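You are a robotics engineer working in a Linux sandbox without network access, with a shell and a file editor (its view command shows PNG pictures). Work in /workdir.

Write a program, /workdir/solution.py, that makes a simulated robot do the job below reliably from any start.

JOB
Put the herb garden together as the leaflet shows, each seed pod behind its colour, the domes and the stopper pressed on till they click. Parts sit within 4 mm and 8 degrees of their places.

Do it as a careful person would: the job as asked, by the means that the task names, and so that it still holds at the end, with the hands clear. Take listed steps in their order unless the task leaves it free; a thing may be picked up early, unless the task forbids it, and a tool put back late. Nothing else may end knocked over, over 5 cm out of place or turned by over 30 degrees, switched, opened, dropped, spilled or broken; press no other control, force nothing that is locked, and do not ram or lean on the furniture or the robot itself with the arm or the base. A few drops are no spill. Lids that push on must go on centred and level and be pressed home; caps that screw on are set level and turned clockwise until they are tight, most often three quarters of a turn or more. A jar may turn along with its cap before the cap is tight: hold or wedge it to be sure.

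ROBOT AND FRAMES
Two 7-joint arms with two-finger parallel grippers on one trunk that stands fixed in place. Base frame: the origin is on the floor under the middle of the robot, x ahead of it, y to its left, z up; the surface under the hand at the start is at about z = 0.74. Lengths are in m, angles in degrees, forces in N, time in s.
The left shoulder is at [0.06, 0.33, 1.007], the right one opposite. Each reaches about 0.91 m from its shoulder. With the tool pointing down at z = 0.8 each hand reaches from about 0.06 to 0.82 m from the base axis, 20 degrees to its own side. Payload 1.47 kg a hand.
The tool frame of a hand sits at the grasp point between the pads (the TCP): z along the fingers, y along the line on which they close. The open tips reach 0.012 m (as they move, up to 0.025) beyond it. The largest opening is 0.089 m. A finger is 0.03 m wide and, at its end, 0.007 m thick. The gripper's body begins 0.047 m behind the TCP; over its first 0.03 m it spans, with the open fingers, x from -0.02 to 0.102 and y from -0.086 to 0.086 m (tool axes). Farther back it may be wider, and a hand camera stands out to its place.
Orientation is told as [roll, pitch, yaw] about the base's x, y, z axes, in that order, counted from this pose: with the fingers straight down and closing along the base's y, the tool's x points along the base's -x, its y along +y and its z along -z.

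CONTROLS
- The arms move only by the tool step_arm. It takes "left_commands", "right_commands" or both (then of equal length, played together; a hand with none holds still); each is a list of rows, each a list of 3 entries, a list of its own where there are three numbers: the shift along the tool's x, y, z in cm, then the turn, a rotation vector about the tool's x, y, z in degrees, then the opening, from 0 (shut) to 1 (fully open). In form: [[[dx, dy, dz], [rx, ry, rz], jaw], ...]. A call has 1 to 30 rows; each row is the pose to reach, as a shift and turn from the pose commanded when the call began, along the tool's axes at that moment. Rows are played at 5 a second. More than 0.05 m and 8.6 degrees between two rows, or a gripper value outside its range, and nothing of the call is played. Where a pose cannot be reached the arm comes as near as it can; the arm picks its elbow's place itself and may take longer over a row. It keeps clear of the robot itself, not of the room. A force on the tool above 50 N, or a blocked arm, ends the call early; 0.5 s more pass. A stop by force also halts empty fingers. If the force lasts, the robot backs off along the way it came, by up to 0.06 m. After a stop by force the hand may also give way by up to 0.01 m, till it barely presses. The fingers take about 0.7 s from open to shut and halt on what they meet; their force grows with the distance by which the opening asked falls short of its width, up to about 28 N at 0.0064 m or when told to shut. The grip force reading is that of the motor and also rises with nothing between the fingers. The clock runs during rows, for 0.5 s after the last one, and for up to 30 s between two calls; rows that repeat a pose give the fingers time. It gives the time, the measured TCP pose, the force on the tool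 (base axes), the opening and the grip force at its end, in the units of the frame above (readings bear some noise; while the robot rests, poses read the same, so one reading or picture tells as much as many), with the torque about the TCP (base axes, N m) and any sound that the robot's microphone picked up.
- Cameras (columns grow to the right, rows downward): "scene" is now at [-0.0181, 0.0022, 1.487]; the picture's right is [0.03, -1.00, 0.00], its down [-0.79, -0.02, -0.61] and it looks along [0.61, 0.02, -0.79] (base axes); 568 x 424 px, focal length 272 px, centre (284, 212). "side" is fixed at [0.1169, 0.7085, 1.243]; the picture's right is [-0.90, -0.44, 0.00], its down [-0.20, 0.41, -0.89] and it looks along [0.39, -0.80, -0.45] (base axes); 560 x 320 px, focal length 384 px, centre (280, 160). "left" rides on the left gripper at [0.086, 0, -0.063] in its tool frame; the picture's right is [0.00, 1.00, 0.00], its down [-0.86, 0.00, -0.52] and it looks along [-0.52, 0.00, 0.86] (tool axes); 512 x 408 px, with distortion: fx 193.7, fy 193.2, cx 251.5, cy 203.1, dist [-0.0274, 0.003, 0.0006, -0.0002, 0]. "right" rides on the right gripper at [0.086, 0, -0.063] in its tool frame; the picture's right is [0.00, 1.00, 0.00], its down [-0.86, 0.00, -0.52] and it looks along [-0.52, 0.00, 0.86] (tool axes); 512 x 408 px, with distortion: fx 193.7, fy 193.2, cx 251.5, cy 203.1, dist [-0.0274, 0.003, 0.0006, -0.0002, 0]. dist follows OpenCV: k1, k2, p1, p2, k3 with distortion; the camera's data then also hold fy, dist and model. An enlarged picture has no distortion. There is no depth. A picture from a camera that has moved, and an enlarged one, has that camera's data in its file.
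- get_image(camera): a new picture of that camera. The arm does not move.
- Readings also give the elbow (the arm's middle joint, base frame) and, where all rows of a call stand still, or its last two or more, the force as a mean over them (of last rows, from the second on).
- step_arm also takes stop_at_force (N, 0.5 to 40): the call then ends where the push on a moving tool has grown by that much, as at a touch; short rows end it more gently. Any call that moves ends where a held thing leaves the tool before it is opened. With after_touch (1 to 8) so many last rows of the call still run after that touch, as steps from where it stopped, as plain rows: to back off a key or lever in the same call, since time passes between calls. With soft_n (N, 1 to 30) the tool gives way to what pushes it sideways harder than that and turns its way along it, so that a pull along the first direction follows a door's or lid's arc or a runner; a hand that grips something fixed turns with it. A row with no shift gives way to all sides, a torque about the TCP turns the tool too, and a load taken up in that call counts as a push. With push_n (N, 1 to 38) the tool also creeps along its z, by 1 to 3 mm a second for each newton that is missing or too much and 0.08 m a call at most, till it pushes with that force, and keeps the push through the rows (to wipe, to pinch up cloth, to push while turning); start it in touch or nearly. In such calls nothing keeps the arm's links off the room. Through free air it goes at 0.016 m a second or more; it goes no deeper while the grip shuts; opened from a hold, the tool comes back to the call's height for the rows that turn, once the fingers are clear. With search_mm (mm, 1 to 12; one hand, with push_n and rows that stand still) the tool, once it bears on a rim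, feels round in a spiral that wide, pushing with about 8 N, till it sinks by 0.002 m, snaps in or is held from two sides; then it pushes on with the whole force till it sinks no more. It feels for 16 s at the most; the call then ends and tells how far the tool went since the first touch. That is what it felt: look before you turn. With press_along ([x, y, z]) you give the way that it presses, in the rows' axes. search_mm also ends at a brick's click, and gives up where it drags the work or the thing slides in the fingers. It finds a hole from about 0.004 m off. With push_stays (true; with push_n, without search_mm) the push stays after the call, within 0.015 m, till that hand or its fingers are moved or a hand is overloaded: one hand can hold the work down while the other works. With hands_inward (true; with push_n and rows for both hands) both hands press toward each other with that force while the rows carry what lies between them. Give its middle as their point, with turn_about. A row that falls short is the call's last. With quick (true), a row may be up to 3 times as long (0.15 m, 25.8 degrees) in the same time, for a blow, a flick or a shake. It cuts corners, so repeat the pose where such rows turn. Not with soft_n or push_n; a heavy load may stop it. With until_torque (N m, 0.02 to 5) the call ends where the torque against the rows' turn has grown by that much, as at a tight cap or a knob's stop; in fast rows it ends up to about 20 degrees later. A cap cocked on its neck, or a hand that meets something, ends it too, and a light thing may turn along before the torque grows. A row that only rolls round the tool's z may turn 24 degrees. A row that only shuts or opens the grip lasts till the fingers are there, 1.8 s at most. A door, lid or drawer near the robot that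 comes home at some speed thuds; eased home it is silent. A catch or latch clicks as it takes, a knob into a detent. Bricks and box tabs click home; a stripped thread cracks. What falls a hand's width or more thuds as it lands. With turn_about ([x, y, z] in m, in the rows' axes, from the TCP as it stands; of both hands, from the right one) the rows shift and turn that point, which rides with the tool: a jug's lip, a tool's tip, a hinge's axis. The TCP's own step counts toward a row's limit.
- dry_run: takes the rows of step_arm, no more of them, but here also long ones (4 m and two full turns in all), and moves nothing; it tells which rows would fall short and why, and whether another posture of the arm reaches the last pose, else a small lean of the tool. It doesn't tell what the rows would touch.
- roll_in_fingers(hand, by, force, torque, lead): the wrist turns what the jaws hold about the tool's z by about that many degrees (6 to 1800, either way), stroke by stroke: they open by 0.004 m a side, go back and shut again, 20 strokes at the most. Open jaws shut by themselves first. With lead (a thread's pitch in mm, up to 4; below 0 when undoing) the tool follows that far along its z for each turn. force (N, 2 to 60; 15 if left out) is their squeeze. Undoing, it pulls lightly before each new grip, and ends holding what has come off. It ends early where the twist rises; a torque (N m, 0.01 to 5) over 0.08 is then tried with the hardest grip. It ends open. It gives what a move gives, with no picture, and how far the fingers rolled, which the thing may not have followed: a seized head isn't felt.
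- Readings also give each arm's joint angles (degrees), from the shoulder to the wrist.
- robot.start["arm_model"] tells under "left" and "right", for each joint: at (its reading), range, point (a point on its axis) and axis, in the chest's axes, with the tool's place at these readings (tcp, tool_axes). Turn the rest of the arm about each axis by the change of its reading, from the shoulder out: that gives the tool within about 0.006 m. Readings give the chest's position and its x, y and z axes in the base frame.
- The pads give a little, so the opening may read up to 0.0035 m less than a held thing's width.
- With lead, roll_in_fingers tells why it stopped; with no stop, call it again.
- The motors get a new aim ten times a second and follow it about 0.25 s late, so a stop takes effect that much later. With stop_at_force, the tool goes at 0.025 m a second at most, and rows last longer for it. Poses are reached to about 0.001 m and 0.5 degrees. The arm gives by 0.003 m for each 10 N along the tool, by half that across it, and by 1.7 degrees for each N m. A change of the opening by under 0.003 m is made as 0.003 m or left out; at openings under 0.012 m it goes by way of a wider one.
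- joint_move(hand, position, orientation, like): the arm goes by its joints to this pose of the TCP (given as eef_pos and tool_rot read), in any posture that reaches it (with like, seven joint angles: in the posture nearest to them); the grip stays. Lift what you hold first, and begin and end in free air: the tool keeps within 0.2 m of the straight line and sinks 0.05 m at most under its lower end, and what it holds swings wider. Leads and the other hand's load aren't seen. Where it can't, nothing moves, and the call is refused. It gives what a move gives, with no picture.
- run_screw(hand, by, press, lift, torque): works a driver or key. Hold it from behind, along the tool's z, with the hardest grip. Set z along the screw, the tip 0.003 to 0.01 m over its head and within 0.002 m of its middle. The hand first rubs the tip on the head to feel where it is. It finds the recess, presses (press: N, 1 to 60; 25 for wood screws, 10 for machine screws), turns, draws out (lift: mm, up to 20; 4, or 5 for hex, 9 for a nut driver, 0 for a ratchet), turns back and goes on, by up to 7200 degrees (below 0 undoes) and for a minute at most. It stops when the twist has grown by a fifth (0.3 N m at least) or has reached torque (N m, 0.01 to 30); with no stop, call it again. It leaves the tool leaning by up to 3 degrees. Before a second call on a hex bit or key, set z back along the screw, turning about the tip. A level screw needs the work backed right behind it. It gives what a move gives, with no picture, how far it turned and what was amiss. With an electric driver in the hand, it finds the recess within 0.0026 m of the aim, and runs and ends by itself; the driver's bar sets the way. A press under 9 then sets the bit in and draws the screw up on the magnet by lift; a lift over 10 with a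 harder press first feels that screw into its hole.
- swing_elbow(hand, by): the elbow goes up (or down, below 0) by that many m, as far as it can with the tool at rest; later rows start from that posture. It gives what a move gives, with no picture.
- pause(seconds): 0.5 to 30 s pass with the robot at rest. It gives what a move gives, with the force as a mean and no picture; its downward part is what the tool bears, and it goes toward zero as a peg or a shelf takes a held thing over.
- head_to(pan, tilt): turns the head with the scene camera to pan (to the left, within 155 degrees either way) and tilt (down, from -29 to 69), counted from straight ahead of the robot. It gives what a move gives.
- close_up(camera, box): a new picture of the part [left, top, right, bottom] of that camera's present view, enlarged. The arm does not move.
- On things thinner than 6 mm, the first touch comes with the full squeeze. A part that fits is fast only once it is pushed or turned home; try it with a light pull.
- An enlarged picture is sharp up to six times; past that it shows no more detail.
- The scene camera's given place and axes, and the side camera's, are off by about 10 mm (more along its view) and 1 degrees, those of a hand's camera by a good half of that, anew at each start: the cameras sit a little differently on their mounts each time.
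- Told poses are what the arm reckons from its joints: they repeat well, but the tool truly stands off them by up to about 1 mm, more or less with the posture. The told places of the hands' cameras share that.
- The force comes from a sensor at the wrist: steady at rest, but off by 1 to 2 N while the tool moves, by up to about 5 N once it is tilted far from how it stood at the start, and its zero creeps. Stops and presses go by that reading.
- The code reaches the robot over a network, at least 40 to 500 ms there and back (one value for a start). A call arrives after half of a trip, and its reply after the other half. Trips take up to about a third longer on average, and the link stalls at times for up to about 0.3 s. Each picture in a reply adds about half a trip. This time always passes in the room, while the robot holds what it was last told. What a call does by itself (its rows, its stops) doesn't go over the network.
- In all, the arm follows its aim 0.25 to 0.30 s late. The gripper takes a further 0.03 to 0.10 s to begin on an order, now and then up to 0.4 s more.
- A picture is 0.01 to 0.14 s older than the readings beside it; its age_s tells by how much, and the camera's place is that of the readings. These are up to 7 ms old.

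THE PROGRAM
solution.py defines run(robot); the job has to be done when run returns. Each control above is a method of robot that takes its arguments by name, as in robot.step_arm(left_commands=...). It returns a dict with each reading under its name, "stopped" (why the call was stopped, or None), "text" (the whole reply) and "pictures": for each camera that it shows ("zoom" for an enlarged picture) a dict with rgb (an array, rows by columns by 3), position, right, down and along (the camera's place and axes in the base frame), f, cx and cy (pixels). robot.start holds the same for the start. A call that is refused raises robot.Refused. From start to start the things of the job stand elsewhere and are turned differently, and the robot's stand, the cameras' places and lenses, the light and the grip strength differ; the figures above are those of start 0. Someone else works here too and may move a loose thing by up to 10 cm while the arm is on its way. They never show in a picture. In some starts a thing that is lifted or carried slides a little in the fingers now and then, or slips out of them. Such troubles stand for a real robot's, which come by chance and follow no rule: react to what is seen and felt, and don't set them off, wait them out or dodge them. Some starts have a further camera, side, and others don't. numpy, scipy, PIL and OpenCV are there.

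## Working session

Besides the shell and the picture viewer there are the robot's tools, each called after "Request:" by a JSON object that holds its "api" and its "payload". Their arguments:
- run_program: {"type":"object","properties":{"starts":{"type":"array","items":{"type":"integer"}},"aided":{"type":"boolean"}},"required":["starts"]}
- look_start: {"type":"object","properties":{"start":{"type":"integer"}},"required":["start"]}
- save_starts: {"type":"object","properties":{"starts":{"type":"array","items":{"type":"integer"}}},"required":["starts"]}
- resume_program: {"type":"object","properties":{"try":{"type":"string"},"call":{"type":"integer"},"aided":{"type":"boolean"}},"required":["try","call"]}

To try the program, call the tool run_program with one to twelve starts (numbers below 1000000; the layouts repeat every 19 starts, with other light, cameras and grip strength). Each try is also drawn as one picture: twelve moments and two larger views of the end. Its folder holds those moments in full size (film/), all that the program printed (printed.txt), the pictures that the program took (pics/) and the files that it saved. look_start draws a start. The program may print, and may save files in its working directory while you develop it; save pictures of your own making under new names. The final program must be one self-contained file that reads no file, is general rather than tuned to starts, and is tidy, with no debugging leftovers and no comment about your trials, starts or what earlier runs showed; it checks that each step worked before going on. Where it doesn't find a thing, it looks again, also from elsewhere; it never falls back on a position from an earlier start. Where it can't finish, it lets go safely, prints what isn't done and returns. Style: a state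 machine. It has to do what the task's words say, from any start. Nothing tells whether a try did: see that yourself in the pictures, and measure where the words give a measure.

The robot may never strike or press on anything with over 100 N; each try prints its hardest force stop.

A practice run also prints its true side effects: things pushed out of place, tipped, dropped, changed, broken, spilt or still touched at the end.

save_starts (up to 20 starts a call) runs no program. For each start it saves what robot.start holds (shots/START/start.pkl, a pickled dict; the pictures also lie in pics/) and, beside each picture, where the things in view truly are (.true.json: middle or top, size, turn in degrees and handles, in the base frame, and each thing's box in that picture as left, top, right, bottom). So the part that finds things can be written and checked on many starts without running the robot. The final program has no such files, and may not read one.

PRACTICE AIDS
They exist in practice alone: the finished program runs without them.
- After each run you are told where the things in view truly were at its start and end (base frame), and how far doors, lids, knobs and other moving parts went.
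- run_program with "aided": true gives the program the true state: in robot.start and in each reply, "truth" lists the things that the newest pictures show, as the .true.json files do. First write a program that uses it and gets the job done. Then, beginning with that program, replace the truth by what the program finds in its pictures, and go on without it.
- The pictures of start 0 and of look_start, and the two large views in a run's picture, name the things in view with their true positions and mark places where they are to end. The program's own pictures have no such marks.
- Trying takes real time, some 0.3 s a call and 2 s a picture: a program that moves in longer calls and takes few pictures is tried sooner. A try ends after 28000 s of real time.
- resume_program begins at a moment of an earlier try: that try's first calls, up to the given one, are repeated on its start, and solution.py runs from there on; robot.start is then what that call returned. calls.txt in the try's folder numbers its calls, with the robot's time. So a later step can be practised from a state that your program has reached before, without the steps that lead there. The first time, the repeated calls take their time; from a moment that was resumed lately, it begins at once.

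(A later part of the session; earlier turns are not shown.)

```bash
cd /workdir/dev; cat p1_geom.py kin.py p2_shape.py p2b_parts.py p2c_kinds.py
```

```text
import enum
import functools
import math

import cv2
import numpy as np
from scipy import ndimage, optimize
from scipy.spatial.transform import Rotation

# ----------------------------------------------------------------------------------------------
# Geometry.  Poses are 4 x 4 matrices; lengths are in metres and angles in degrees.
# ----------------------------------------------------------------------------------------------

MM = 0.001
UP = np.array([0.0, 0.0, 1.0])


def pose(position=(0, 0, 0), axes=None):
    matrix = np.eye(4)
    matrix[:3, 3] = position
    if axes is not None:
        matrix[:3, :3] = axes
    return matrix


def turn(vector):
    """Rotation matrix of a rotation vector in degrees."""
    return Rotation.from_rotvec(np.asarray(vector, float), degrees=True).as_matrix()


def turn_vector(axes):
    return Rotation.from_matrix(axes).as_rotvec(degrees=True)


def flat_pose(x, y, z, yaw=0.0):
    return pose((x, y, z), turn((0, 0, yaw)))


def inverse(matrix):
    axes = matrix[:3, :3].T
    return pose(-axes @ matrix[:3, 3], axes)


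def shifted(matrix, offset):
    return pose(matrix[:3, 3] + offset, matrix[:3, :3])


def raised(matrix, height):
    return shifted(matrix, height * UP)


def apply(matrix, points):
    return np.asarray(points) @ matrix[:3, :3].T + matrix[:3, 3]


def length(vectors):
    return np.linalg.norm(vectors, axis=-1)


def unit(vectors):
    return vectors / (length(vectors)[..., None] + 1e-12)


def wrap(angle):
    return (angle + 180.0) % 360.0 - 180.0


def bearing(vector):
    return math.degrees(math.atan2(vector[1], vector[0]))


def angle_between(a, b):
    return math.degrees(math.acos(np.clip(unit(a) @ unit(b), -1, 1)))


def disc(radius):
    return cv2.getStructuringElement(cv2.MORPH_ELLIPSE, (2 * radius + 1,) * 2)


def tool_axes(heading, lean=0.0):
    """Tool pointing down with its camera toward `heading`, the fingers swung that way by `lean`."""
    return turn((0, 0, heading)) @ turn((0, -lean, 0)) @ np.diag([1.0, -1.0, -1.0])


class Kinematics:
    """Forward and inverse kinematics of one arm, for many poses at once."""

    STRAIGHT_ELBOW = 23.0
    STIFFNESS = np.array([0, 0, 0.02, 0, 0.005, 0, 0.05])
    EASY = np.array([0, 0, 0, 0, 0, 0, 145])

    def __init__(self, model, chest):
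        self.zero = np.array(model["at"])
        self.low, self.high = np.array(model["range"]).T
        self.points = apply(chest, model["point"])
        self.axes = unit(np.array(model["axis"]) @ chest[:3, :3].T)
        tool = Rotation.from_matrix(np.array(model["tool_axes"]).T).as_matrix()
        self.tool = chest @ pose(model["tcp"], tool)
        self.shoulder = self.points[0]

    def forward(self, joints):
        """Tool poses, and the points and axes of the joints, for rows of joint angles."""
        count = len(joints)
        axes, shift = np.tile(np.eye(3), (count, 1, 1)), np.zeros((count, 3))
        points, directions = [], []
        for point, axis, angles in zip(self.points, self.axes, (joints - self.zero).T):
            points.append(axes @ point + shift)
            directions.append(axes @ axis)
            axes = axes @ turn(angles[:, None] * axis)
            shift = points[-1] - axes @ point
        tools = np.tile(np.eye(4), (count, 1, 1))
        tools[:, :3, :3], tools[:, :3, 3] = axes, shift
        return tools @ self.tool, np.stack(points, 1), np.stack(directions, 1)

    def inverse(self, targets, seed=None):
        """Joint angles for tool poses, and how much room (up to 1) each leaves the arm.

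        The posture is the nearest to `seed`, or else has the elbow up unless the wrist needs its help.
        """
        targets = np.asarray(targets)
        spin = self.axes[0, 2]
        wrist = targets[:, :3, 3] - 0.25 * targets[:, :3, 2] - self.shoulder
        swing = np.degrees(np.arctan2(wrist[:, 1], wrist[:, 0]))
        heading = np.degrees(np.arctan2(targets[:, 0, 1], -targets[:, 1, 1]))
        joints = np.tile([0.0, 15.0, 0.0, 95.0, 0.0, 70.0, 0.0], (len(targets), 1))
        joints[:, 0], joints[:, 6] = spin * swing, spin * wrap(swing - heading)
        if seed is not None:
            joints[:] = seed
        for round_ in range(36):
            tools, points, directions = self.forward(joints)
            twist = turn_vector(targets[:, :3, :3] @ tools[:, :3, :3].transpose(0, 2, 1))
            error = np.hstack([targets[:, :3, 3] - tools[:, :3, 3], 0.3 * np.radians(twist)])
            lever = np.cross(directions, tools[:, None, :3, 3] - points)
            jacobian = np.concatenate([lever, 0.3 * directions], 2)
            strain = np.radians(joints - np.clip(joints, -self.EASY, self.EASY))
            pull = self.STIFFNESS * 0.8 ** round_ * (strain != 0) * (seed is None)
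            normal = jacobian @ jacobian.transpose(0, 2, 1) + (pull[:, None] + 1e-4) * np.eye(7)
            drive = jacobian @ error[..., None] - (pull * strain)[..., None]
            step = np.degrees(np.linalg.solve(normal, drive)[..., 0])
            joints += step / np.maximum(1, np.abs(step).max(1, keepdims=True) / 20)
            joints[:, 3] = np.maximum(joints[:, 3], self.STRAIGHT_ELBOW + 5)
        room = np.minimum.reduce([
            (np.minimum(joints - self.low, self.high - joints).min(1) - 6) / 30,
            (joints[:, 3] - self.STRAIGHT_ELBOW - 18) / 35,
            (110 - np.abs(joints[:, 4])) / 70])
        return joints, np.where(length(error) < 0.002, np.minimum(room, 1.0), -1.0)
# ----------------------------------------------------------------------------------------------
# Shapes and views
# ----------------------------------------------------------------------------------------------


class Solid:
    """A profile of (offset, height) points swept round a rectangle; all sizes in millimetres.

    With no rectangle the solid is a turned body.  `marks` tells which of the profile's corners
    show as an edge wherever they are in sight; the others show only as part of the outline.
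    """

    def __init__(self, profile, half=(0, 0), at=(0, 0), marks=None, closed=False):
        offset, height = np.array(profile, float).T
        steps = 10 if half == (0, 0) else 4 if offset.max() > 3 else 1
        ring, outward = [], []
        for quarter, sign in enumerate([(1, 1), (-1, 1), (-1, -1), (1, -1)]):
            for angle in (quarter + np.arange(steps + (half != (0, 0))) / steps) * math.pi / 2:
                ring.append(np.multiply(sign, half) + at)
                outward.append((math.cos(angle), math.sin(angle)))
        plan = np.array(ring) + offset[:, None, None] * np.array(outward)
        self.grid = MM * np.dstack([plan, np.repeat(height[:, None], len(ring), 1)])
        self.marks = range(len(profile)) if marks is None else marks
        self.closed = closed


class Shape:
    """The faces and edges of a set of solids, and of lines printed on or cut into them."""

    def __init__(self, solids, lines=(), clear=False):
        self.clear = clear
        triangles, edges = [], []
        for solid in solids:
            grid = solid.grid
            if solid.closed:
                rings = np.concatenate([grid, grid[:1]])
            else:
                ends = grid[[0, -1]].mean(1, keepdims=True).repeat(grid.shape[1], 1)
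                rings = np.concatenate([ends[:1], grid, ends[1:]])
            a, d = rings[:-1], rings[1:]
            b, c = np.roll(a, -1, 1), np.roll(d, -1, 1)
            normal = unit(np.cross(c - a, d - b))
            triangles += [np.stack(corners, 2).reshape(-1, 3, 3) for corners in ((a, b, c), (a, c, d))]
            for index, ring in enumerate(grid):
                below = index - 1 if solid.closed else index
                marked = np.full((len(ring), 1), index in solid.marks)
                edges.append(np.hstack([ring, np.roll(ring, -1, 0), normal[below], normal[below + 1], marked]))
            sides = slice(None) if solid.closed else slice(1, -1)
            upright = [a[sides], d[sides], normal[sides], np.roll(normal[sides], 1, 1)]
            edges.append(np.dstack(upright + [np.zeros(a[sides].shape[:2])]).reshape(-1, 13))
        for line in lines:
            up = np.tile(UP, (len(line), 1))
            edges.append(np.hstack([line, np.roll(line, -1, 0), up, up, np.ones((len(line), 1))]))
        self.triangles = np.concatenate(triangles)
        first, second = (self.triangles[:, k] - self.triangles[:, 0] for k in (1, 2))
        self.triangles = self.triangles[length(np.cross(first, second)) > 1e-10]
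        self.edges = np.concatenate(edges)
        self.corners = np.unique(self.triangles.reshape(-1, 3).round(5), axis=0)
        self.middle = (self.corners.min(0) + self.corners.max(0)) / 2
        self.radius = length(self.corners - self.middle).max()

    def outline(self, eye, spacing):
        """Points and tangents along the edges that face an eye, in the shape's own frame."""
        start, end, one, other = (self.edges[:, k:k + 3] for k in (0, 3, 6, 9))
        facing = [((eye - start) * normal).sum(1) > 0 for normal in (one, other)]
        marked = (self.edges[:, 12] > 0) & (facing[0] | facing[1] | self.clear)
        shown = marked | (facing[0] != facing[1])
        start, span = start[shown], (end - start)[shown]
        total = np.concatenate([[0], np.cumsum(length(span))])
        at = np.arange(spacing / 2, total[-1], spacing)
        index = np.searchsorted(total, at) - 1
        tangents = unit(span[index])
        return start[index] + tangents * (at - total[index])[:, None], tangents


def hidden(points, triangles, slack=0.7 * MM):
    """Which points lie behind any of the triangles, all given in a camera's frame."""
    a, b, c = triangles[:, 0], triangles[:, 1], triangles[:, 2]
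    normal = np.cross(b - a, c - a)
    front = (normal * a).sum(1) < 0
    a, b, c, normal = a[front], b[front], c[front], normal[front]
    inside = np.ones((len(points), len(a)), bool)
    for first, second in ((a, b), (b, c), (c, a)):
        inside &= points @ np.cross(first, second).T < 0
    share = (normal * a).sum(1) / np.minimum(points @ normal.T, -1e-18)
    return (inside & ((1 - share) * length(points)[:, None] > slack)).any(1)


def circle(x, y, z, radius):
    angles = np.linspace(0, 2 * math.pi, 40, endpoint=False)
    return MM * np.stack([x + radius * np.cos(angles), y + radius * np.sin(angles), z + 0 * angles], 1)


def rectangle(x, y, z, half_x, half_y):
    return MM * np.array([(x + a * half_x, y + b * half_y, z) for a, b in ((1, 1), (-1, 1), (-1, -1), (1, -1))])


def block(x, y, z, size_x, size_y, size_z, bevel=0.6, marks=(1,)):
    """A box standing at height z, with slightly rounded upright edges."""
    return Solid([(bevel, z), (bevel, z + size_z)], (size_x / 2 - bevel, size_y / 2 - bevel), (x, y), marks)


# ----------------------------------------------------------------------------------------------
# The kit and the gripper (millimetres).  A part's origin is the middle of its foot as it stands
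# in the finished garden, with x along the tank and y toward the tank's socket.
# ----------------------------------------------------------------------------------------------

FULL_OPENING = 0.0889


def tip_reach(opening):
    """How far the finger tips stand beyond the TCP; the fingers swing on links as they close."""
    aside = 0.0355 - (FULL_OPENING - opening) / 2
    return 0.0129 - 0.042 + math.sqrt(0.055 ** 2 - aside ** 2)


def finger_boxes(opening):
    """The two fingers as boxes (x, y, z, sizes) in the tool's frame."""
    tip, half = tip_reach(opening) / MM, opening / MM / 2
    pieces = [(0, 37, 0, 7, 30), (20, 40, 0, 12, 22), (36, 52, 0, 22, 28), (48, 90, 3, 41, 34)]
    return [(0, side * (half + (inner + outer) / 2), tip - top, wide, outer - inner, top - low)
            for side in (1, -1) for low, top, inner, outer, wide in pieces]


@functools.lru_cache(maxsize=64)
def finger_shape(opening):
    """The fingers as they hide things from the hand's camera, a little oversize."""
    return Shape([block(x, y, z - 1, a + 2, b + 1.5, c + 2) for x, y, z, a, b, c in finger_boxes(opening)])


def rounded_block(x, y, size_x, size_y, size_z, bevel=1.5, corner=1.5, z=0):
    profile = [(corner - bevel, 0), (corner, bevel), (corner, size_z - bevel),
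               (corner - 0.3 * bevel, size_z - 0.3 * bevel), (corner - bevel, size_z)]
    return Solid([(r, z + h) for r, h in profile], (size_x / 2 - corner, size_y / 2 - corner), (x, y), ())


RING, SOCKET, FILLER = (-37.5, 22.5), (0, 73), (112, 31)
HOLES = {"basil": (-75, -10), "chive": (0, -10), "thyme": (75, -10)}
DECK_TOP = 13

TANK = Shape(
    [Solid([(11, 0), (12, 1), (12, 68.8), (11.6, 69.6), (10.8, 70), (9.9, 69.6), (9.5, 68.8), (9.5, 3)],
           (123, 47), marks=()),
     Solid([(20, 3), (20, 15), (17.6, 15), (17.6, 3)], at=RING, marks=(1, 2), closed=True),
     rounded_block(*SOCKET, 36.5, 28, 70, 2, 2)],
    [rectangle(*SOCKET, 70, 12.3, 8.3)])
DECK = Shape(
    [Solid([(8.5, 0), (8.5, 9)], (123, 47), marks=()),
     Solid([(11.7, 9), (11.7, DECK_TOP)], (123, 47.2), marks=()),
     rounded_block(0, 35, 70, 12, 19.5, z=DECK_TOP - 1.5)],
    [circle(*hole, DECK_TOP, 17.55) for hole in HOLES.values()] + [circle(*FILLER, DECK_TOP, 9.3)]
    + [rectangle(x, -46, DECK_TOP, 27.1, 8.8) for x, _ in HOLES.values()])
FILTER = Shape([Solid([(15.1, 0), (16.1, 2), (16.1, 50.5), (14.6, 52)], marks=(2, 3))])
BASKET = Shape([Solid([(14.2, 0), (17.2, 33), (22.5, 33), (22.5, 36), (19.2, 36), (19.2, 44), (16.2, 44),
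                       (16.2, 33), (12, 2)], marks=(3, 4, 5, 6))])
POD = Shape([Solid([(11.3, 0), (14.1, 22), (14.1, 55.5), (13.6, 56)], marks=(1, 3))], [circle(0, 0, 56, 5)])
DOME = Shape([Solid([(20.4, 0), (22.2, 0), (21.5, 30.1), (15, 32.3), (7.5, 33.6), (0.5, 34)], marks=(0, 1, 2))],
             [circle(0, 0, 29, 19.75)], clear=True)
STOPPER = Shape([Solid([(8.5, 0), (9, 8), (12.5, 8), (12.5, 20.1), (11, 21.6)], marks=(2, 3, 4))])
POST = Shape([block(0, 0, 0, 24, 16, 190, 0.8, (0, 1))])
LAMP = Shape([rounded_block(0, 0, 36, 27.4, 34), rounded_block(0, -32, 28, 42, 13),
              rounded_block(0, -77.5, 200, 53.5, 13.8, 2, 5.4)])


TABLE = 0.74
TRAY_FLOOR = TABLE + 4 * MM
LOOSE_HEIGHT = 0.075


def lattice(low, high, spacing):
    """Points all over the faces of a box."""
    lines = [np.linspace(a, b, 2 + int((b - a) / spacing)) for a, b in zip(low, high)]
    points = np.stack(np.meshgrid(*lines), -1).reshape(-1, 3)
    return points[((points == low) | (points == high)).any(1)]


class Rest:
    """One way for a shape to rest on a level surface, with points on it and points just beside it."""

    def __init__(self, shape, tilt, turns):
        corners = shape.corners @ turn(tilt).T
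        low, high = corners.min(0), corners.max(0)
        self.pose = pose(-np.append((low + high)[:2] / 2, low[2]), turn(tilt))
        self.height, self.radius = high[2] - low[2], length((high - low)[:2]) / 2
        self.turns = turns
        random = np.random.default_rng(0)
        triangles = apply(self.pose, shape.triangles)
        area = length(np.cross(triangles[:, 1] - triangles[:, 0], triangles[:, 2] - triangles[:, 0]))
        chosen = triangles[random.choice(len(area), 48, p=area / area.sum())]
        self.inside = (chosen * random.dirichlet((1, 1, 1), 48)[..., None]).sum(1)
        plan = np.zeros((400, 400), np.uint8)
        for triangle in triangles:
            cv2.fillConvexPoly(plan, (triangle[:, :2] / MM + 200).round().astype(np.int32), 1)
        gap = ndimage.distance_transform_edt(plan == 0)
        ring = cv2.findContours(np.uint8(gap < 4 + 40 * self.radius), cv2.RETR_EXTERNAL, cv2.CHAIN_APPROX_NONE)[0][0]
        ring = MM * (ring[np.linspace(0, len(ring), 24, endpoint=False).astype(int), 0] - 200)
        self.beside = np.array([np.insert(ring, 2, z, 1) for z in (0, self.height)])


class Grip:
    """A way to hold a part: the point `pad` mm along the edge of the finger tips lies at `point` of the part."""

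    def __init__(self, width, axes, pad, point, cost=0.0, spare=16):
        self.width, self.opening, self.cost = width * MM, (width + spare) * MM, cost
        self.tool = pose(np.multiply(point, MM) - axes @ (pad * MM, 0, tip_reach(self.width)), axes)


def top_grips(width, lowest, steepest, heading=0, at=(0, 0), cost=0.0):
    """Grips from above, upright or leaning, in which the fingers reach down to `lowest` on the part."""
    return [Grip(width, tool_axes(heading, lean), -8 * np.sign(lean),
                 (*at, lowest + 7 * math.sin(math.radians(abs(lean)))), cost + (lean / 32) ** 2)
            for lean in range(-steepest, steepest + 1, 10)]


class Kind:
    """A kind of part.

    `colour` and `tolerance` are tints (see `tint`) counted from the table's wood, `tilts` are the
    rotation vectors that lead to the ways it may rest, the likeliest first, and `likes` are the
    motions that leave it looking the same.
    """

    def __init__(self, name, shape, colour, tolerance, grips=(), tilts=((0, 0, 0),), likes=(np.eye(4),)):
        self.name, self.shape, self.grips, self.likes = name, shape, grips, np.array(likes)
        self.round = likes is SPINS
        self.colour, self.tolerance = np.array(colour), np.array(tolerance)
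        self.rests = [Rest(shape, tilt, not self.round or tilt[1] % 180 != 0) for tilt in tilts]


def round_kind(name, shape, grips, colour, tolerance=(0.3, 0.3, 1.0), lying=90):
    return Kind(name, shape, colour, tolerance, grips, [(0, 0, 0), (0, lying, 0), (0, 180, 0)], SPINS)


SPINS = [flat_pose(0, 0, 0, yaw) for yaw in range(0, 360, 15)]
POST_LIKES = [pose(POST.middle, turn(vector)) @ pose(-POST.middle) for vector in 180 * np.eye(4, 3)]
WHITE = (-0.22, 0.34, 0.3), (0.13, 0.13, 0.8)
POD_GRIPS = top_grips(28, 44, 30)
KINDS = {kind.name: kind for kind in [
    Kind("tank", TANK, *WHITE),
    Kind("deck", DECK, (-0.27, 0.27, 0.3), (0.1, 0.1, 0.6),
         top_grips(12.5, 16, 30, 0, (0, 35)) + top_grips(12.5, 16, 30, 180, (0, 35))),
    Kind("lamp", LAMP, *WHITE, top_grips(36, 12, 30, 90) + top_grips(27.4, 16, 30, 0) + top_grips(27.4, 16, 30, 180)),
    Kind("post", POST, *WHITE,
         [Grip(24, tool_axes(90, lean), -15, (0, -3.5, 128), abs(lean + 45) / 50, 8) for lean in range(-60, -20, 5)],
         [(90, 0, 0), (0, 90, 0)], POST_LIKES),
    round_kind("filter", FILTER, top_grips(32, 34, 30), (-0.72, 0.83, -0.7)),
    round_kind("basket", BASKET, top_grips(38.4, 37.5, 20), (-0.1, 0.3, -2.0), (0.3, 0.3, 0.8), 76),
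    round_kind("basil", POD, POD_GRIPS, (-0.75, -0.3, -0.8)),
    round_kind("chive", POD, POD_GRIPS, (0.2, 1.0, -0.7)),
    round_kind("thyme", POD, POD_GRIPS, (0.5, -0.35, -0.7), (0.2, 0.3, 1.2)),
    round_kind("stopper", STOPPER, top_grips(25, 11, 30), (-0.68, 0.82, -0.45)),
    round_kind("dome", DOME, top_grips(44, 12, 30), (-0.11, 0.25, -0.3), (0.13, 0.13, 0.5))]}


class Thing:
    """A part of the kit, where it was last seen."""

    def __init__(self, kind, place):
        self.kind, self.shape, self.pose = kind, kind.shape, place

    @property
    def middle(self):
        return apply(self.pose, self.shape.middle)


class Seat:
    """A part's place (mm, in the tank's frame) and how it goes in.

    The part meets the earlier part `host` when it is `depth` above its place; from there it needs
    `force` to go home, and may click as it does.
    """

    def __init__(self, name, kind, place, host, depth, force=0, clicks=False):
        self.name, self.kind, self.host = name, KINDS[kind], host
        self.pose, self.depth, self.force, self.clicks = pose(np.multiply(place, MM)), depth * MM, force, clicks


LEAFLET = [
    Seat("filter", "filter", (*RING, 7), "tank", 8, 20),
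    Seat("deck", "deck", (0, 0, 61.8), "tank", 8),
    *[Seat(f"{herb} basket", "basket", (*hole, 42), "deck", 33) for herb, hole in HOLES.items()],
    *[Seat(f"{herb} pod", herb, (*hole, 46), f"{herb} basket", 40) for herb, hole in HOLES.items()],
    *[Seat(f"{herb} dome", "dome", (*hole, 77.5), f"{herb} basket", 8.5, 21, True) for herb, hole in HOLES.items()],
    Seat("stopper", "stopper", (*FILLER, 66), "deck", 8.8, 21, True),
    Seat("post", "post", (*SOCKET, 30), "tank", 40),
    Seat("lamp", "lamp", (*SOCKET, 193), "post", 27)]
```

```bash
cd /workdir/dev; cat p3_vision.py p3b_find.py
```

```text
# ----------------------------------------------------------------------------------------------
# Fitting shapes to pictures
# ----------------------------------------------------------------------------------------------


def camera_pose(picture):
    axes = np.array([picture["right"], picture["down"], picture["along"]]).T
    return pose(picture["position"], Rotation.from_matrix(axes).as_matrix())


class View:
    """An enlarged picture of a hand's camera, with the hand as it stood."""

    DIRECTIONS = 8

    def __init__(self, picture, hand):
        self.told = camera_pose(picture)
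        self.focal, self.centre = picture["f"], np.array([picture["cx"], picture["cy"]])
        self.hand, self.tool, self.opening = hand, hand.pose, hand.opening
        self.image = cv2.GaussianBlur(picture["rgb"].astype(np.float32), (0, 0), 1.0)
        self.size = np.array(self.image.shape[1::-1])
        self.noise = max(0.3, float(np.percentile(length(self.slope(0)), 35)))
        self.edge_maps = {}

    @property
    def camera(self):
        return self.told @ self.hand.mount

    def pixels(self, points):
        """Where points given in the camera's frame show in the picture."""
        return self.centre + self.focal * points[..., :2] / np.maximum(points[..., 2:], 0.01)

    def project(self, points):
        return self.pixels(apply(inverse(self.camera), points))

    def contains(self, pixels, margin=4):
        return ((pixels >= margin) & (pixels < self.size - 1 - margin)).all(-1)

    def cast(self, pixels, height):
        """Where the rays through pixels meet the level plane at a height."""
        rays = np.insert((np.asarray(pixels) - self.centre) / self.focal, 2, 1.0, axis=-1) @ self.camera[:3, :3].T
        return self.camera[:3, 3] + rays * ((height - self.camera[2, 3]) / np.minimum(rays[..., 2:], -0.05))

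    def scale(self, point):
        """Pixels to the metre at a point."""
        return self.focal / max(0.05, apply(inverse(self.camera), point)[2])

    def slope(self, angle):
        """How fast the colours change along a direction (radians) in the picture."""
        kernel = np.outer((1, 2, 1), (-1, 0, 1)) / 8
        return cv2.filter2D(self.image, -1, math.cos(angle) * kernel + math.sin(angle) * kernel.T)

    def edge_map(self, radius):
        """For each direction, how clear (0 to 255) an edge across it lies within so many pixels."""
        if radius not in self.edge_maps:
            if radius == 0:
                across = [length(self.slope(k * math.pi / self.DIRECTIONS)) for k in range(self.DIRECTIONS)]
                maps = []
                for k, layer in enumerate(across):
                    clean = np.maximum(layer - across[k - self.DIRECTIONS // 2] - self.noise, 0)
                    ridge = layer / (cv2.dilate(layer, np.ones((3, 3))) + 1e-6)
                    maps.append(255 * clean / (clean + 3 * self.noise) * ridge ** 4)
            else:
                maps = [cv2.GaussianBlur(cv2.dilate(layer, disc(radius)), (0, 0), 0.6 * radius)
                        for layer in self.edge_map(0)]
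            self.edge_maps[radius] = np.array(maps, np.uint8)
        return self.edge_maps[radius]

    def edge_points(self, shape, placed, others=(), count=300):
        """A placed shape's edge points that are in sight, with their pixels and the edges' normals."""
        to_camera = inverse(self.camera)
        local = to_camera @ placed
        eye = inverse(local)[:3, 3]
        points, tangents = shape.outline(eye, 5 / self.scale(apply(placed, shape.middle)))
        seen = apply(local, points)
        index = np.flatnonzero(self.contains(self.pixels(seen)) & (seen[:, 2] > 0.03))
        index = index[np.unique(np.linspace(0, len(index) - 1, min(len(index), 2 * count)).astype(int))]
        screens = [(shape, placed), (finger_shape(self.opening), self.tool)]
        for other, place in screens + [(thing.shape, thing.pose) for thing in others]:
            if not other.clear and len(index):
                index = index[~hidden(seen[index], apply(to_camera @ place, other.triangles))]
        index = index[::max(1, round(len(index) / count))]
        pixels = self.pixels(seen[index])
        along = unit(self.pixels(apply(local, points[index] + 1e-4 * tangents[index])) - pixels)
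        return points[index], pixels, along[:, ::-1] * (-1, 1)

    def nearest_edges(self, pixels, normals, reach):
        """The picture's edges within reach along the normals: their pixels and how clear they are."""
        steps = np.arange(-reach - 1.5, reach + 1.6, 0.5)
        profile = 0
        for aside in (-2, 0, 2):
            spots = (pixels + aside * normals[:, ::-1] * (-1, 1))[:, None] + steps[:, None] * normals[:, None]
            profile += cv2.remap(self.image, spots.astype(np.float32), None, cv2.INTER_LINEAR,
                                 borderMode=cv2.BORDER_REPLICATE) / 3
        slope = length(profile[:, 4:] - profile[:, :-4]) / 2
        before, here, after = slope[:, :-2], slope[:, 1:-1], slope[:, 2:]
        strength = np.maximum(here - self.noise, 0)
        strength = strength / (strength + 2 * self.noise) * ((here >= before) & (here > after))
        offset = steps[3:-3] + 0.25 * (before - after) / np.minimum(before - 2 * here + after, -1e-6)
        best = np.arange(len(pixels)), (strength * np.exp(-(steps[3:-3] / reach) ** 2)).argmax(1)
        return pixels + np.clip(offset[best], -reach, reach)[:, None] * normals, strength[best]


def nudge(frame, changes):
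    """Motions of the base frame for changes (mm and degrees, last axis) counted in `frame`."""
    motion = np.tile(np.eye(4), changes.shape[:-1] + (1, 1))
    motion[..., :3, :3], motion[..., :3, 3] = turn(changes[..., 3:]), MM * changes[..., :3]
    return frame @ motion @ inverse(frame)


class Fit:
    """A shape fitted to views, starting from a guess.

    `spread` holds the guess's likely errors along and about the axes of `frame` (mm, degrees;
    0 where it is known).  `others` are things that may stand in the way.
    """

    def __init__(self, views, shape, guess, spread, frame=None, others=()):
        self.views, self.shape, self.guess, self.others = views, shape, guess, others
        self.spread = np.array(spread, float)
        self.frame = guess if frame is None else frame
        self.change = np.zeros(6)
        self.quality, self.count, self.matches = 0.0, 0, []
        self.search()
        for reach in (0.7 * MM, 0.45 * MM, 0.45 * MM):
            self.refine(reach)

    @property
    def pose(self):
        return nudge(self.frame, self.change) @ self.guess

    def pixels(self, view, points, changes):
        local = inverse(view.camera) @ nudge(self.frame, changes) @ self.guess
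        return view.pixels(points @ np.swapaxes(local[..., :3, :3], -1, -2) + local[..., None, :3, 3])

    def search(self):
        """Tries many poses on the edge maps, then ever closer round the best ones."""
        random = np.random.default_rng(0)
        lever = np.array([1.0] * 3 + [math.radians(self.shape.radius / MM) * 0.7] * 3)
        widest = (self.spread * lever).max()
        grain = max(0.4, widest / 5)
        changes = random.normal(size=(int(np.clip(1500 * widest, 1500, 6000)), 6)) * self.spread
        changes[0] = 0
        while True:
            score, total = np.zeros(len(changes)), 0
            for view in self.views:
                points, _, normals = view.edge_points(self.shape, self.pose, self.others, 120)
                radius = grain * MM * view.scale(apply(self.pose, self.shape.middle))
                maps = view.edge_map(2 ** int(np.clip(round(math.log2(radius) - 0.5), 0, 4)))
                direction = np.arctan2(normals[:, 1], normals[:, 0]) * view.DIRECTIONS / math.pi
                direction = direction.round().astype(int) % view.DIRECTIONS
                for part in np.array_split(np.arange(len(changes)), len(changes) // 750):
                    spots = np.clip(self.pixels(view, points, changes[part]) + 0.5, 0, view.size - 1).astype(int)
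                    score[part] += maps[direction, spots[..., 1], spots[..., 0]].sum(1) / 255
                total += len(points)
            score = score / max(total, 1) - 0.004 * ((changes / (self.spread + 1e-9)) ** 2).sum(1)
            best = changes[np.argsort(-score)[:40]]
            self.change = best[0]
            if grain < 0.2:
                return
            steps = random.normal(size=(40, 40, 6)) * np.minimum(0.8 * grain / lever, 0.5 * self.spread)
            steps[0] = 0
            changes = (best + steps).reshape(-1, 6)
            grain *= 0.55

    def refine(self, reach):
        """Pairs the shape's edges with the nearest in the pictures and solves for the pose."""
        self.matches = []
        for view in self.views:
            points, pixels, normals = view.edge_points(self.shape, self.pose, self.others)
            if len(points):
                span = max(1.5, reach * view.scale(apply(self.pose, self.shape.middle)))
                self.matches.append((view, points, normals, span, *view.nearest_edges(pixels, normals, span)))
        if not self.matches:
            return
        clearness = np.concatenate([match[-1] for match in self.matches])
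        for _ in range(4):
            trials = self.change + 0.01 * np.vstack([np.zeros(6), np.diag(self.spread)])
            gaps = np.hstack([((self.pixels(view, points, trials) - found) * normals).sum(-1) / span
                              for view, points, normals, span, found, _ in self.matches])
            slopes = (gaps[1:] - gaps[0]) / 0.01
            weighted = slopes * clearness / (1 + (gaps[0] / 0.35) ** 2) * 1.5
            prior = self.change / (self.spread + 1e-9)
            self.change = self.change - self.spread * np.linalg.solve(
                weighted @ slopes.T + np.eye(6), weighted @ gaps[0] + prior)
        self.count = len(clearness)
        self.quality = float((clearness * np.exp(-(gaps[0] / 0.7) ** 2)).mean())


# ----------------------------------------------------------------------------------------------
# Finding things
# ----------------------------------------------------------------------------------------------


def tint(image):
    """Log ratios of red and of blue to green, and log brightness; light only adds to these."""
    red, green, blue = np.moveaxis(np.log(image + 4), -1, 0)
    return np.stack([red - green, blue - green, (red + green + blue) / 3], -1)


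def wood_tint(views):
    """The tint of the table top, which is most of what is warm and bright in views of the table."""
    tints = np.concatenate([tint(view.image[::4, ::4]).reshape(-1, 3) for view in views])
    warm = tints[tints[:, 1] < -0.15]
    return np.median(warm[warm[:, 2] > np.median(warm[:, 2])], 0)


def likeness(view, colour, tolerance):
    """How well each pixel of a view matches a colour, from 0 to 1."""
    off = (tint(view.image) - view.hand.wood - colour) / tolerance
    return 1 / (1 + (0.7 * (off ** 2).sum(-1)) ** 2)


def covered(view, things, margin):
    """The pixels of a view that things or the hand's own fingers cover."""
    mask = np.zeros(view.size[::-1], np.uint8)
    for shape, place in [(finger_shape(view.opening), view.tool)] + [(t.shape, t.pose) for t in things]:
        for triangle in view.project(apply(place, shape.triangles)).round().astype(np.int32):
            cv2.fillConvexPoly(mask, triangle, 1)
    return cv2.dilate(mask, np.ones((2 * margin + 1,) * 2)) > 0


def sample(view, layer, points):
    """The values of a picture's layer where points show; NaN outside the picture."""
    pixels = view.project(points)
    column, row = np.moveaxis(np.clip(pixels.round(), 0, view.size - 1).astype(int), -1, 0)
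    return np.where(view.contains(pixels, 0)[..., None], layer[row, column], np.nan)


def bareness(view):
    """How well each pixel matches the table's wood or the trays."""
    return np.maximum(likeness(view, (0, 0, -0.2), (0.12, 0.12, 1.0)), likeness(view, (0.04, 0.14, -0.7), (0.12, 0.14, 1.2)))


def patch_score(views, layers, rest, spots):
    """How well views show a thing's colour on it and bare ground beside it, for rows of (x, y, z, yaw)."""
    cos, sin = np.cos(np.radians(spots[:, 3:])), np.sin(np.radians(spots[:, 3:]))
    x, y, z = np.concatenate([rest.inside, *rest.beside]).T
    points = np.stack([cos * x - sin * y, sin * x + cos * y, z + 0 * cos], -1) + spots[:, None, :3]
    total, weight = 0, 0
    for view, layer in zip(views, layers):
        inside, low, high = np.split(sample(view, layer, points), [len(rest.inside), -len(rest.beside[1])], 1)
        seen = np.isfinite(inside[..., 0]).mean(1)
        beside = np.nan_to_num(np.fmax(low[..., 1], high[..., 1]), nan=0.6).mean(1)
        total, weight = total + np.nan_to_num(inside[..., 0]).mean(1) * beside * seen ** 2, weight + seen ** 3
    return total / np.maximum(weight, 1)


def proposals(views, layers, rest, floor, count):
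    """The likeliest distinct places of a thing that rests in a given way, with their scores."""
    random = np.random.default_rng(0)
    step = np.array([1, 1, 0, 0]) * (2 * MM + rest.radius / 12) + [0, 0, 0, 8 * rest.turns]
    seeds = np.concatenate([view.cast(np.argwhere(layer[..., 0] > 0.3)[:, ::-1], TABLE + rest.height / 2)
                            for view, layer in zip(views, layers)])
    seeds = np.unique((seeds[:, :2] / step[0] / 2).round(), axis=0) * step[0] * 2
    yaws = np.arange(0, 360, 12) if rest.turns else [0]
    spots = np.array([(x, y, floor, yaw) for x, y in seeds for yaw in yaws]).reshape(-1, 4)
    scores = np.concatenate([patch_score(views, layers, rest, part) for part in np.array_split(spots, 20)])
    found = []
    while len(found) < count and len(spots) and scores.max() > 0.15:
        best = first = spots[scores.argmax()]
        for shrink in (1, 1, 0.7, 0.5, 0.3, 0.2):
            trials = np.vstack([best, best + shrink * step * random.normal(size=(200, 4))])
            trial_scores = patch_score(views, layers, rest, trials)
            best = trials[trial_scores.argmax()]
        found.append((trial_scores.max(), flat_pose(*best) @ rest.pose))
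        for spot in (first, best):
            near = length(spots[:, :2] - spot[:2]) < 0.015 + 0.6 * rest.radius
            scores[near & (np.abs(wrap(spots[:, 3] - spot[3])) < 60)] = 0
    return found


def colour_layers(views, kind, known):
    """For each view: where it shows the kind's colour, and where bare ground, leaving out known things."""
    layers = []
    for view in views:
        colour = likeness(view, kind.colour, kind.tolerance)
        layers.append(np.dstack([colour, np.clip(bareness(view) - colour, 0, 1)]))
        layers[-1][covered(view, known, 2)] = np.nan
    return layers


def showing(views, point, margin=20):
    return [view for view in views if view.contains(view.project(point), margin)]


def detect(views, kind, known, count):
    """Up to `count` things of a kind that the views show besides the known things."""
    layers = colour_layers(views, kind, known)
    rated = []
    floor, unsure = (TABLE, 0) if kind.name == "tank" else (TRAY_FLOOR, 1.5)
    for rank, rest in enumerate(kind.rests):
        for score, guess in proposals(views, layers, rest, floor, count + 3):
            middle = apply(guess, kind.shape.middle)
            if score > 0.25:
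                slack = 3 + 30 * rest.radius
                fit = Fit(showing(views, middle, 0), kind.shape, guess, (slack, slack, unsure, 0, 0, 3 * rest.turns),
                          pose(middle), known)
                rated.append((score * fit.quality * (0.8 if rank else 1), Thing(kind, fit.pose)))
    found = []
    for rating, thing in sorted(rated, key=lambda entry: -entry[0]):
        if rating > 0.14 and all(length(thing.middle - other.middle) > 0.03 for other in found):
            thing.rating = rating
            found.append(thing)
    return found[:count]


def still_there(views, thing, others):
    """Whether the views that show a thing's place show the thing."""
    seeing, kind = showing(views, thing.middle), thing.kind
    if not seeing:
        return True
    skin = apply(thing.pose @ inverse(kind.rests[0].pose), kind.rests[0].inside)
    colour = [sample(view, likeness(view, kind.colour, kind.tolerance)[..., None], skin) for view in seeing]
    fit = Fit(seeing, thing.shape, thing.pose, (1.5, 1.5, 1, 0, 0, 0.7), pose(thing.middle), others)
    return np.nanmean(colour) > 0.35 and fit.quality > 0.25


def solve_mount(fits):
    """How a camera truly sits on its mount, from fits of one level thing seen from several sides.

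    Returns the mount's correction, the thing's pose and the typical gap (mm) between shape and pictures.
    """
    place = fits[0].guess

    def gaps(values):
        mount, placed = nudge(np.eye(4), values[:6]), nudge(place, values[6:]) @ place
        rows = [values / (15, 15, 15, 2, 2, 2, 30, 30, 0.01, 0.02, 0.02, 5)]
        for view, points, normals, _, found, clearness in (match for fit in fits for match in fit.matches):
            pixels = view.pixels(apply(inverse(view.told @ mount) @ placed, points))
            rows.append(((pixels - found) * normals).sum(1) * clearness / view.scale(place[:3, 3]) / MM)
        return np.concatenate(rows)

    best = optimize.least_squares(gaps, np.zeros(12), loss="soft_l1")
    return nudge(np.eye(4), best.x[:6]), nudge(place, best.x[6:]) @ place, float(np.sqrt(np.mean(best.fun ** 2)))
```

```bash
cd /workdir/dev; cat p4_hand.py p5_plan.py
```

```text
# ----------------------------------------------------------------------------------------------
# The hands
# ----------------------------------------------------------------------------------------------


class Setback(Exception):
    """A step did not work out."""


class Hand:
    """One arm with its gripper and camera."""

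    FLIP = np.diag([-1.0, 1.0, -1.0])

    def __init__(self, robot, side):
        self.robot, self.side, start = robot, side, robot.start
        self.arm = Kinematics(start["arm_model"][side], pose(start["chest position"], np.array(start["chest axes"]).T))
        self.jaw, self.held_width, self.clicked = FULL_OPENING, 0.0, False
        self.read(start)
        picture = start["pictures"][side]
        self.lens = inverse(self.pose) @ camera_pose(picture)
        self.focal, self.centre = picture["f"], np.array([picture["cx"], picture["cy"]])
        self.size = np.array(picture["rgb"].shape[1::-1])
        self.mount, self.wood, self.calibrated = np.eye(4), None, False

    @property
    def height(self):
        return self.pose[2, 3]

    def read(self, reply, asked=None):
        """Takes in a reply.  Moves count from `goal`: the pose asked for if it was reached, else the one read."""
        angles = Rotation.from_euler("xyz", reply[self.side + "_tool_rot"], degrees=True)
        self.pose = pose(reply[self.side + "_eef_pos"], angles.as_matrix() @ self.FLIP)
        self.joints = np.array(reply[self.side + "_joint angles"])
        self.force = np.array(reply[self.side + "_force"])
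        self.opening = reply[self.side + "_grip_width"]
        self.stopped = reply.get("stopped")
        reached = asked is not None and not self.stopped and length(asked[:3, 3] - self.pose[:3, 3]) < 2.5 * MM
        self.goal = asked if reached and length(turn_vector(asked[:3, :3].T @ self.pose[:3, :3])) < 1 else self.pose
        self.clicked |= any(word in str(reply.get("heard")) for word in ("snap", "click"))
        if self.opening < self.held_width - 5 * MM:
            self.held_width = 0.0
            raise Setback("the part slipped out of the fingers")

    def move(self, target=None, jaw=None, step=0.04, rest=1, **options):
        """Goes straight to a pose, in rows no longer than `step`, and rests there for some rows."""
        target = self.goal if target is None else target
        self.jaw = self.jaw if jaw is None else min(jaw, FULL_OPENING)
        way = inverse(self.goal) @ target
        shift, twist = way[:3, 3], turn_vector(way[:3, :3])
        count = max(1, math.ceil(length(shift) / step), math.ceil(length(twist) / 8))
        shares = np.minimum(np.arange(1, count + rest + 1) / count, 1)[:30]
        rows = [[(100 * share * shift).tolist(), (share * twist).tolist(), self.jaw / FULL_OPENING] for share in shares]
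        self.read(self.robot.step_arm(**{self.side + "_commands": rows}, **options), None if options else target)
        if self.stopped and not options:
            raise Setback(f"the {self.side} hand was stopped: {self.stopped}")
        if count > 30 and not self.stopped:
            self.move(target, None, step, rest, **options)

    def lower(self, height, force=3.0):
        """Goes gently straight down toward a height; tells whether it met something on the way."""
        self.move(raised(self.goal, height - self.goal[2, 3]), step=4 * MM, stop_at_force=force)
        return bool(self.stopped)

    def press(self, force, idle, **options):
        """Presses straight down on what it touches, then eases off; `idle` is the force read in free air."""
        down = (self.pose[:3, :3].T @ -UP).tolist()
        self.move(rest=9, push_n=float(np.clip(force + idle[2], 1, 38)), press_along=down, **options)
        self.move(rest=7, push_n=float(max(1, 1 + idle[2])), press_along=down)

    def swing(self, target, joints, splits=3):
        """Goes to a pose by the joints, into the posture nearest to the given one, if need be in stages."""
        angles = Rotation.from_matrix(target[:3, :3] @ self.FLIP).as_euler("xyz", degrees=True)
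        try:
            reply = self.robot.joint_move(hand=self.side, position=target[:3, 3].tolist(),
                                          orientation=angles.tolist(), like=joints.tolist())
        except self.robot.Refused:
            if not splits:
                return self.move(target)
            halfway = (self.joints + joints) / 2
            self.swing(self.arm.forward(halfway[None])[0][0], halfway, splits - 1)
            return self.swing(target, joints, splits - 1)
        self.read(reply, target)
        if self.stopped:
            raise Setback(f"the {self.side} hand was stopped: {self.stopped}")

    def picture(self, box):
        reply = self.robot.close_up(camera=self.side, box=[int(round(edge)) for edge in box])
        return View(reply["pictures"]["zoom"], self)

    def look(self, point, radius):
        """An enlarged picture of what lies round a point."""
        seen = apply(inverse(self.pose @ self.lens @ self.mount), point)
        depth = max(seen[2], 0.03)
        half = np.clip(2 * self.focal * radius / depth / self.size[1], 1 / 6, 1) * self.size / 2
        middle = np.clip(self.centre + self.focal * seen[:2] / depth, half, self.size - half)
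        return self.picture([*(middle - half), *(middle + half)])


# ----------------------------------------------------------------------------------------------
# Room to move
# ----------------------------------------------------------------------------------------------


@functools.lru_cache(maxsize=64)
def hand_points(opening):
    """Points all over the fingers, the gripper, its camera and the wrist, in the tool's frame."""
    boxes = [((x - a / 2, y - b / 2, z), (x + a / 2, y + b / 2, z + c), 4 + b / 4)
             for x, y, z, a, b, c in finger_boxes(opening)]
    boxes += [((-20, -55, -80), (102, 55, -47), 11), ((-40, -55, -170), (55, 55, -77), 16),
              ((-65, -65, -300), (65, 65, -170), 30)]
    return MM * np.concatenate([lattice(*box) for box in boxes])


class Terrain:
    """The heights of all that stands on the table, as they are and widened by several margins."""

    CELL, CORNER, SIZE = 2 * MM, np.array([0.0, -0.9]), (560, 900)
    MARGINS = (2, 4, 8, 16, 28)
    COSTS = np.array([np.inf, 1.0, 0.5, 0.2, 0.05, 0.0])

    def __init__(self, fixtures, things):
        heights = np.full(self.SIZE, TABLE, np.float32)
        triangles = np.concatenate([np.zeros((0, 3, 3))] + [apply(t.pose, t.shape.triangles) for t in things])
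        for triangle in triangles[np.argsort(triangles[..., 2].max(1))]:
            cv2.fillConvexPoly(heights, self.cells(triangle)[:, ::-1].astype(np.int32), triangle[:, 2].max())
        self.heights = np.maximum(heights, fixtures)
        self.widened = [cv2.dilate(self.heights, disc(round(margin * MM / self.CELL))) for margin in self.MARGINS]

    @classmethod
    def cells(cls, points):
        return np.clip(((points[..., :2] - cls.CORNER) / cls.CELL).round(), 0, np.subtract(cls.SIZE, 1)).astype(int)

    def headroom(self, points, margin=None):
        """How far each set of points (last but one axis) stays above the terrain."""
        heights = self.heights if margin is None else self.widened[self.MARGINS.index(margin)]
        return (points[..., 2] - heights[tuple(np.moveaxis(self.cells(points), -1, 0))]).min(-1)

    def crowding(self, points):
        """A cost for each set of points that grows as they come nearer to anything."""
        return self.COSTS[sum(self.headroom(points, margin) > 0.5 * MM for margin in self.MARGINS)]


def map_fixtures(views, things):
    """Heights of the large things on the table that are no parts of the kit.

    They stand where no view shows the ground, and reach up as far as no view sees past them.
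    """
    coarse = 4
    rows, columns = np.indices(np.floor_divide(Terrain.SIZE, coarse))
    ground = (np.dstack([rows, columns]) + 0.5) * coarse * Terrain.CELL + Terrain.CORNER
    layers = [np.where(covered(view, things, 5), np.nan, bareness(view))[..., None] for view in views]
    heights, standing = np.zeros(rows.shape, np.float32), None
    for z in TABLE + np.arange(0, 0.28, 0.02):
        bare = np.fmax.reduce([sample(view, layer, np.insert(ground, 2, z, -1))[..., 0]
                               for view, layer in zip(views, layers)])
        if standing is None:
            standing = ndimage.binary_opening(ndimage.binary_closing(bare < 0.3), np.ones((5, 5)))
        standing &= ~ndimage.binary_opening(bare > 0.3)
        heights[standing] = z + 0.02
    return np.kron(heights, np.ones((coarse, coarse), np.float32))


def spread_out(points, poses):
    """Points of a tool's frame as they stand for each of many poses."""
    return points @ poses[:, :3, :3].transpose(0, 2, 1) + poses[:, None, :3, 3]


def tool_costs(hand, tools, opening, terrain, lift):
    """How awkward it is to come down on each of many tool poses from `lift` above; infinite where it can't be done."""
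    costs, joints = np.full(len(tools), np.inf), np.zeros((len(tools), 7))
    index = np.flatnonzero((tools[:, 2, 2] < -0.4) & (np.abs(tools[:, 2, 1]) < 0.2)
                           & (length(tools[:, :2, 3] - hand.arm.shoulder[:2]) < 0.9))
    if len(index):
        costs[index] = terrain.crowding(spread_out(hand_points(opening), tools[index]))
        index = index[np.isfinite(costs[index])]
    if len(index):
        found, room = hand.arm.inverse(np.concatenate([tools[index], [raised(tool, lift) for tool in tools[index]]]))
        room = np.minimum(*np.split(room, 2))
        joints[index] = found[:len(index)]
        costs[index] += np.where(room > 0, 1.2 * (1 - room) ** 2, np.inf)
    return costs, joints


def route(hand, target, terrain, load):
    """The lowest clear way to a pose: a pose to rise to, then poses with their joints to swing to."""
    points = np.concatenate([hand_points(round(hand.opening, 3))[::3], load])
    lifts = np.arange(0, 0.34, 0.02)

    def lifted(tool):
        lowest = apply(tool, points)[:, 2].min()
        return np.array([raised(tool, max(0, TABLE + LOOSE_HEIGHT + lift - lowest)) for lift in lifts])

    halfway = (hand.pose[:3, 3] + target[:3, 3]) / 2
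    inward = 0.12 * unit((hand.arm.shoulder - halfway) * (1, 1, 0))
    starts, ends = lifted(hand.pose), lifted(target)
    first, last = (starts, *hand.arm.inverse(starts, hand.joints)), (ends, *hand.arm.inverse(ends))
    ways = [[first, last]]
    for place in (hand.pose[:3, 3], halfway + inward):
        between = lifted(pose(place, target[:3, :3]))
        ways.append([first, (between, *hand.arm.inverse(between)), last])
    for _, level, way in sorted((level + 3 * index, level, index) for level in range(len(lifts)) for index in range(3)):
        stops = [(poses[level], joints[level], room[level]) for poses, joints, room in ways[way]]
        if min(room for _, _, room in stops) > -0.3:
            path = np.concatenate([np.linspace(a[1], b[1], 30) for a, b in zip(stops, stops[1:])])
            if terrain.headroom(spread_out(points, hand.arm.forward(path)[0]), 16).min() > 0.015:
                return stops[0][0], [stop[:2] for stop in stops[1:]]
    raise Setback("there is no clear way for the " + hand.side + " hand")
```

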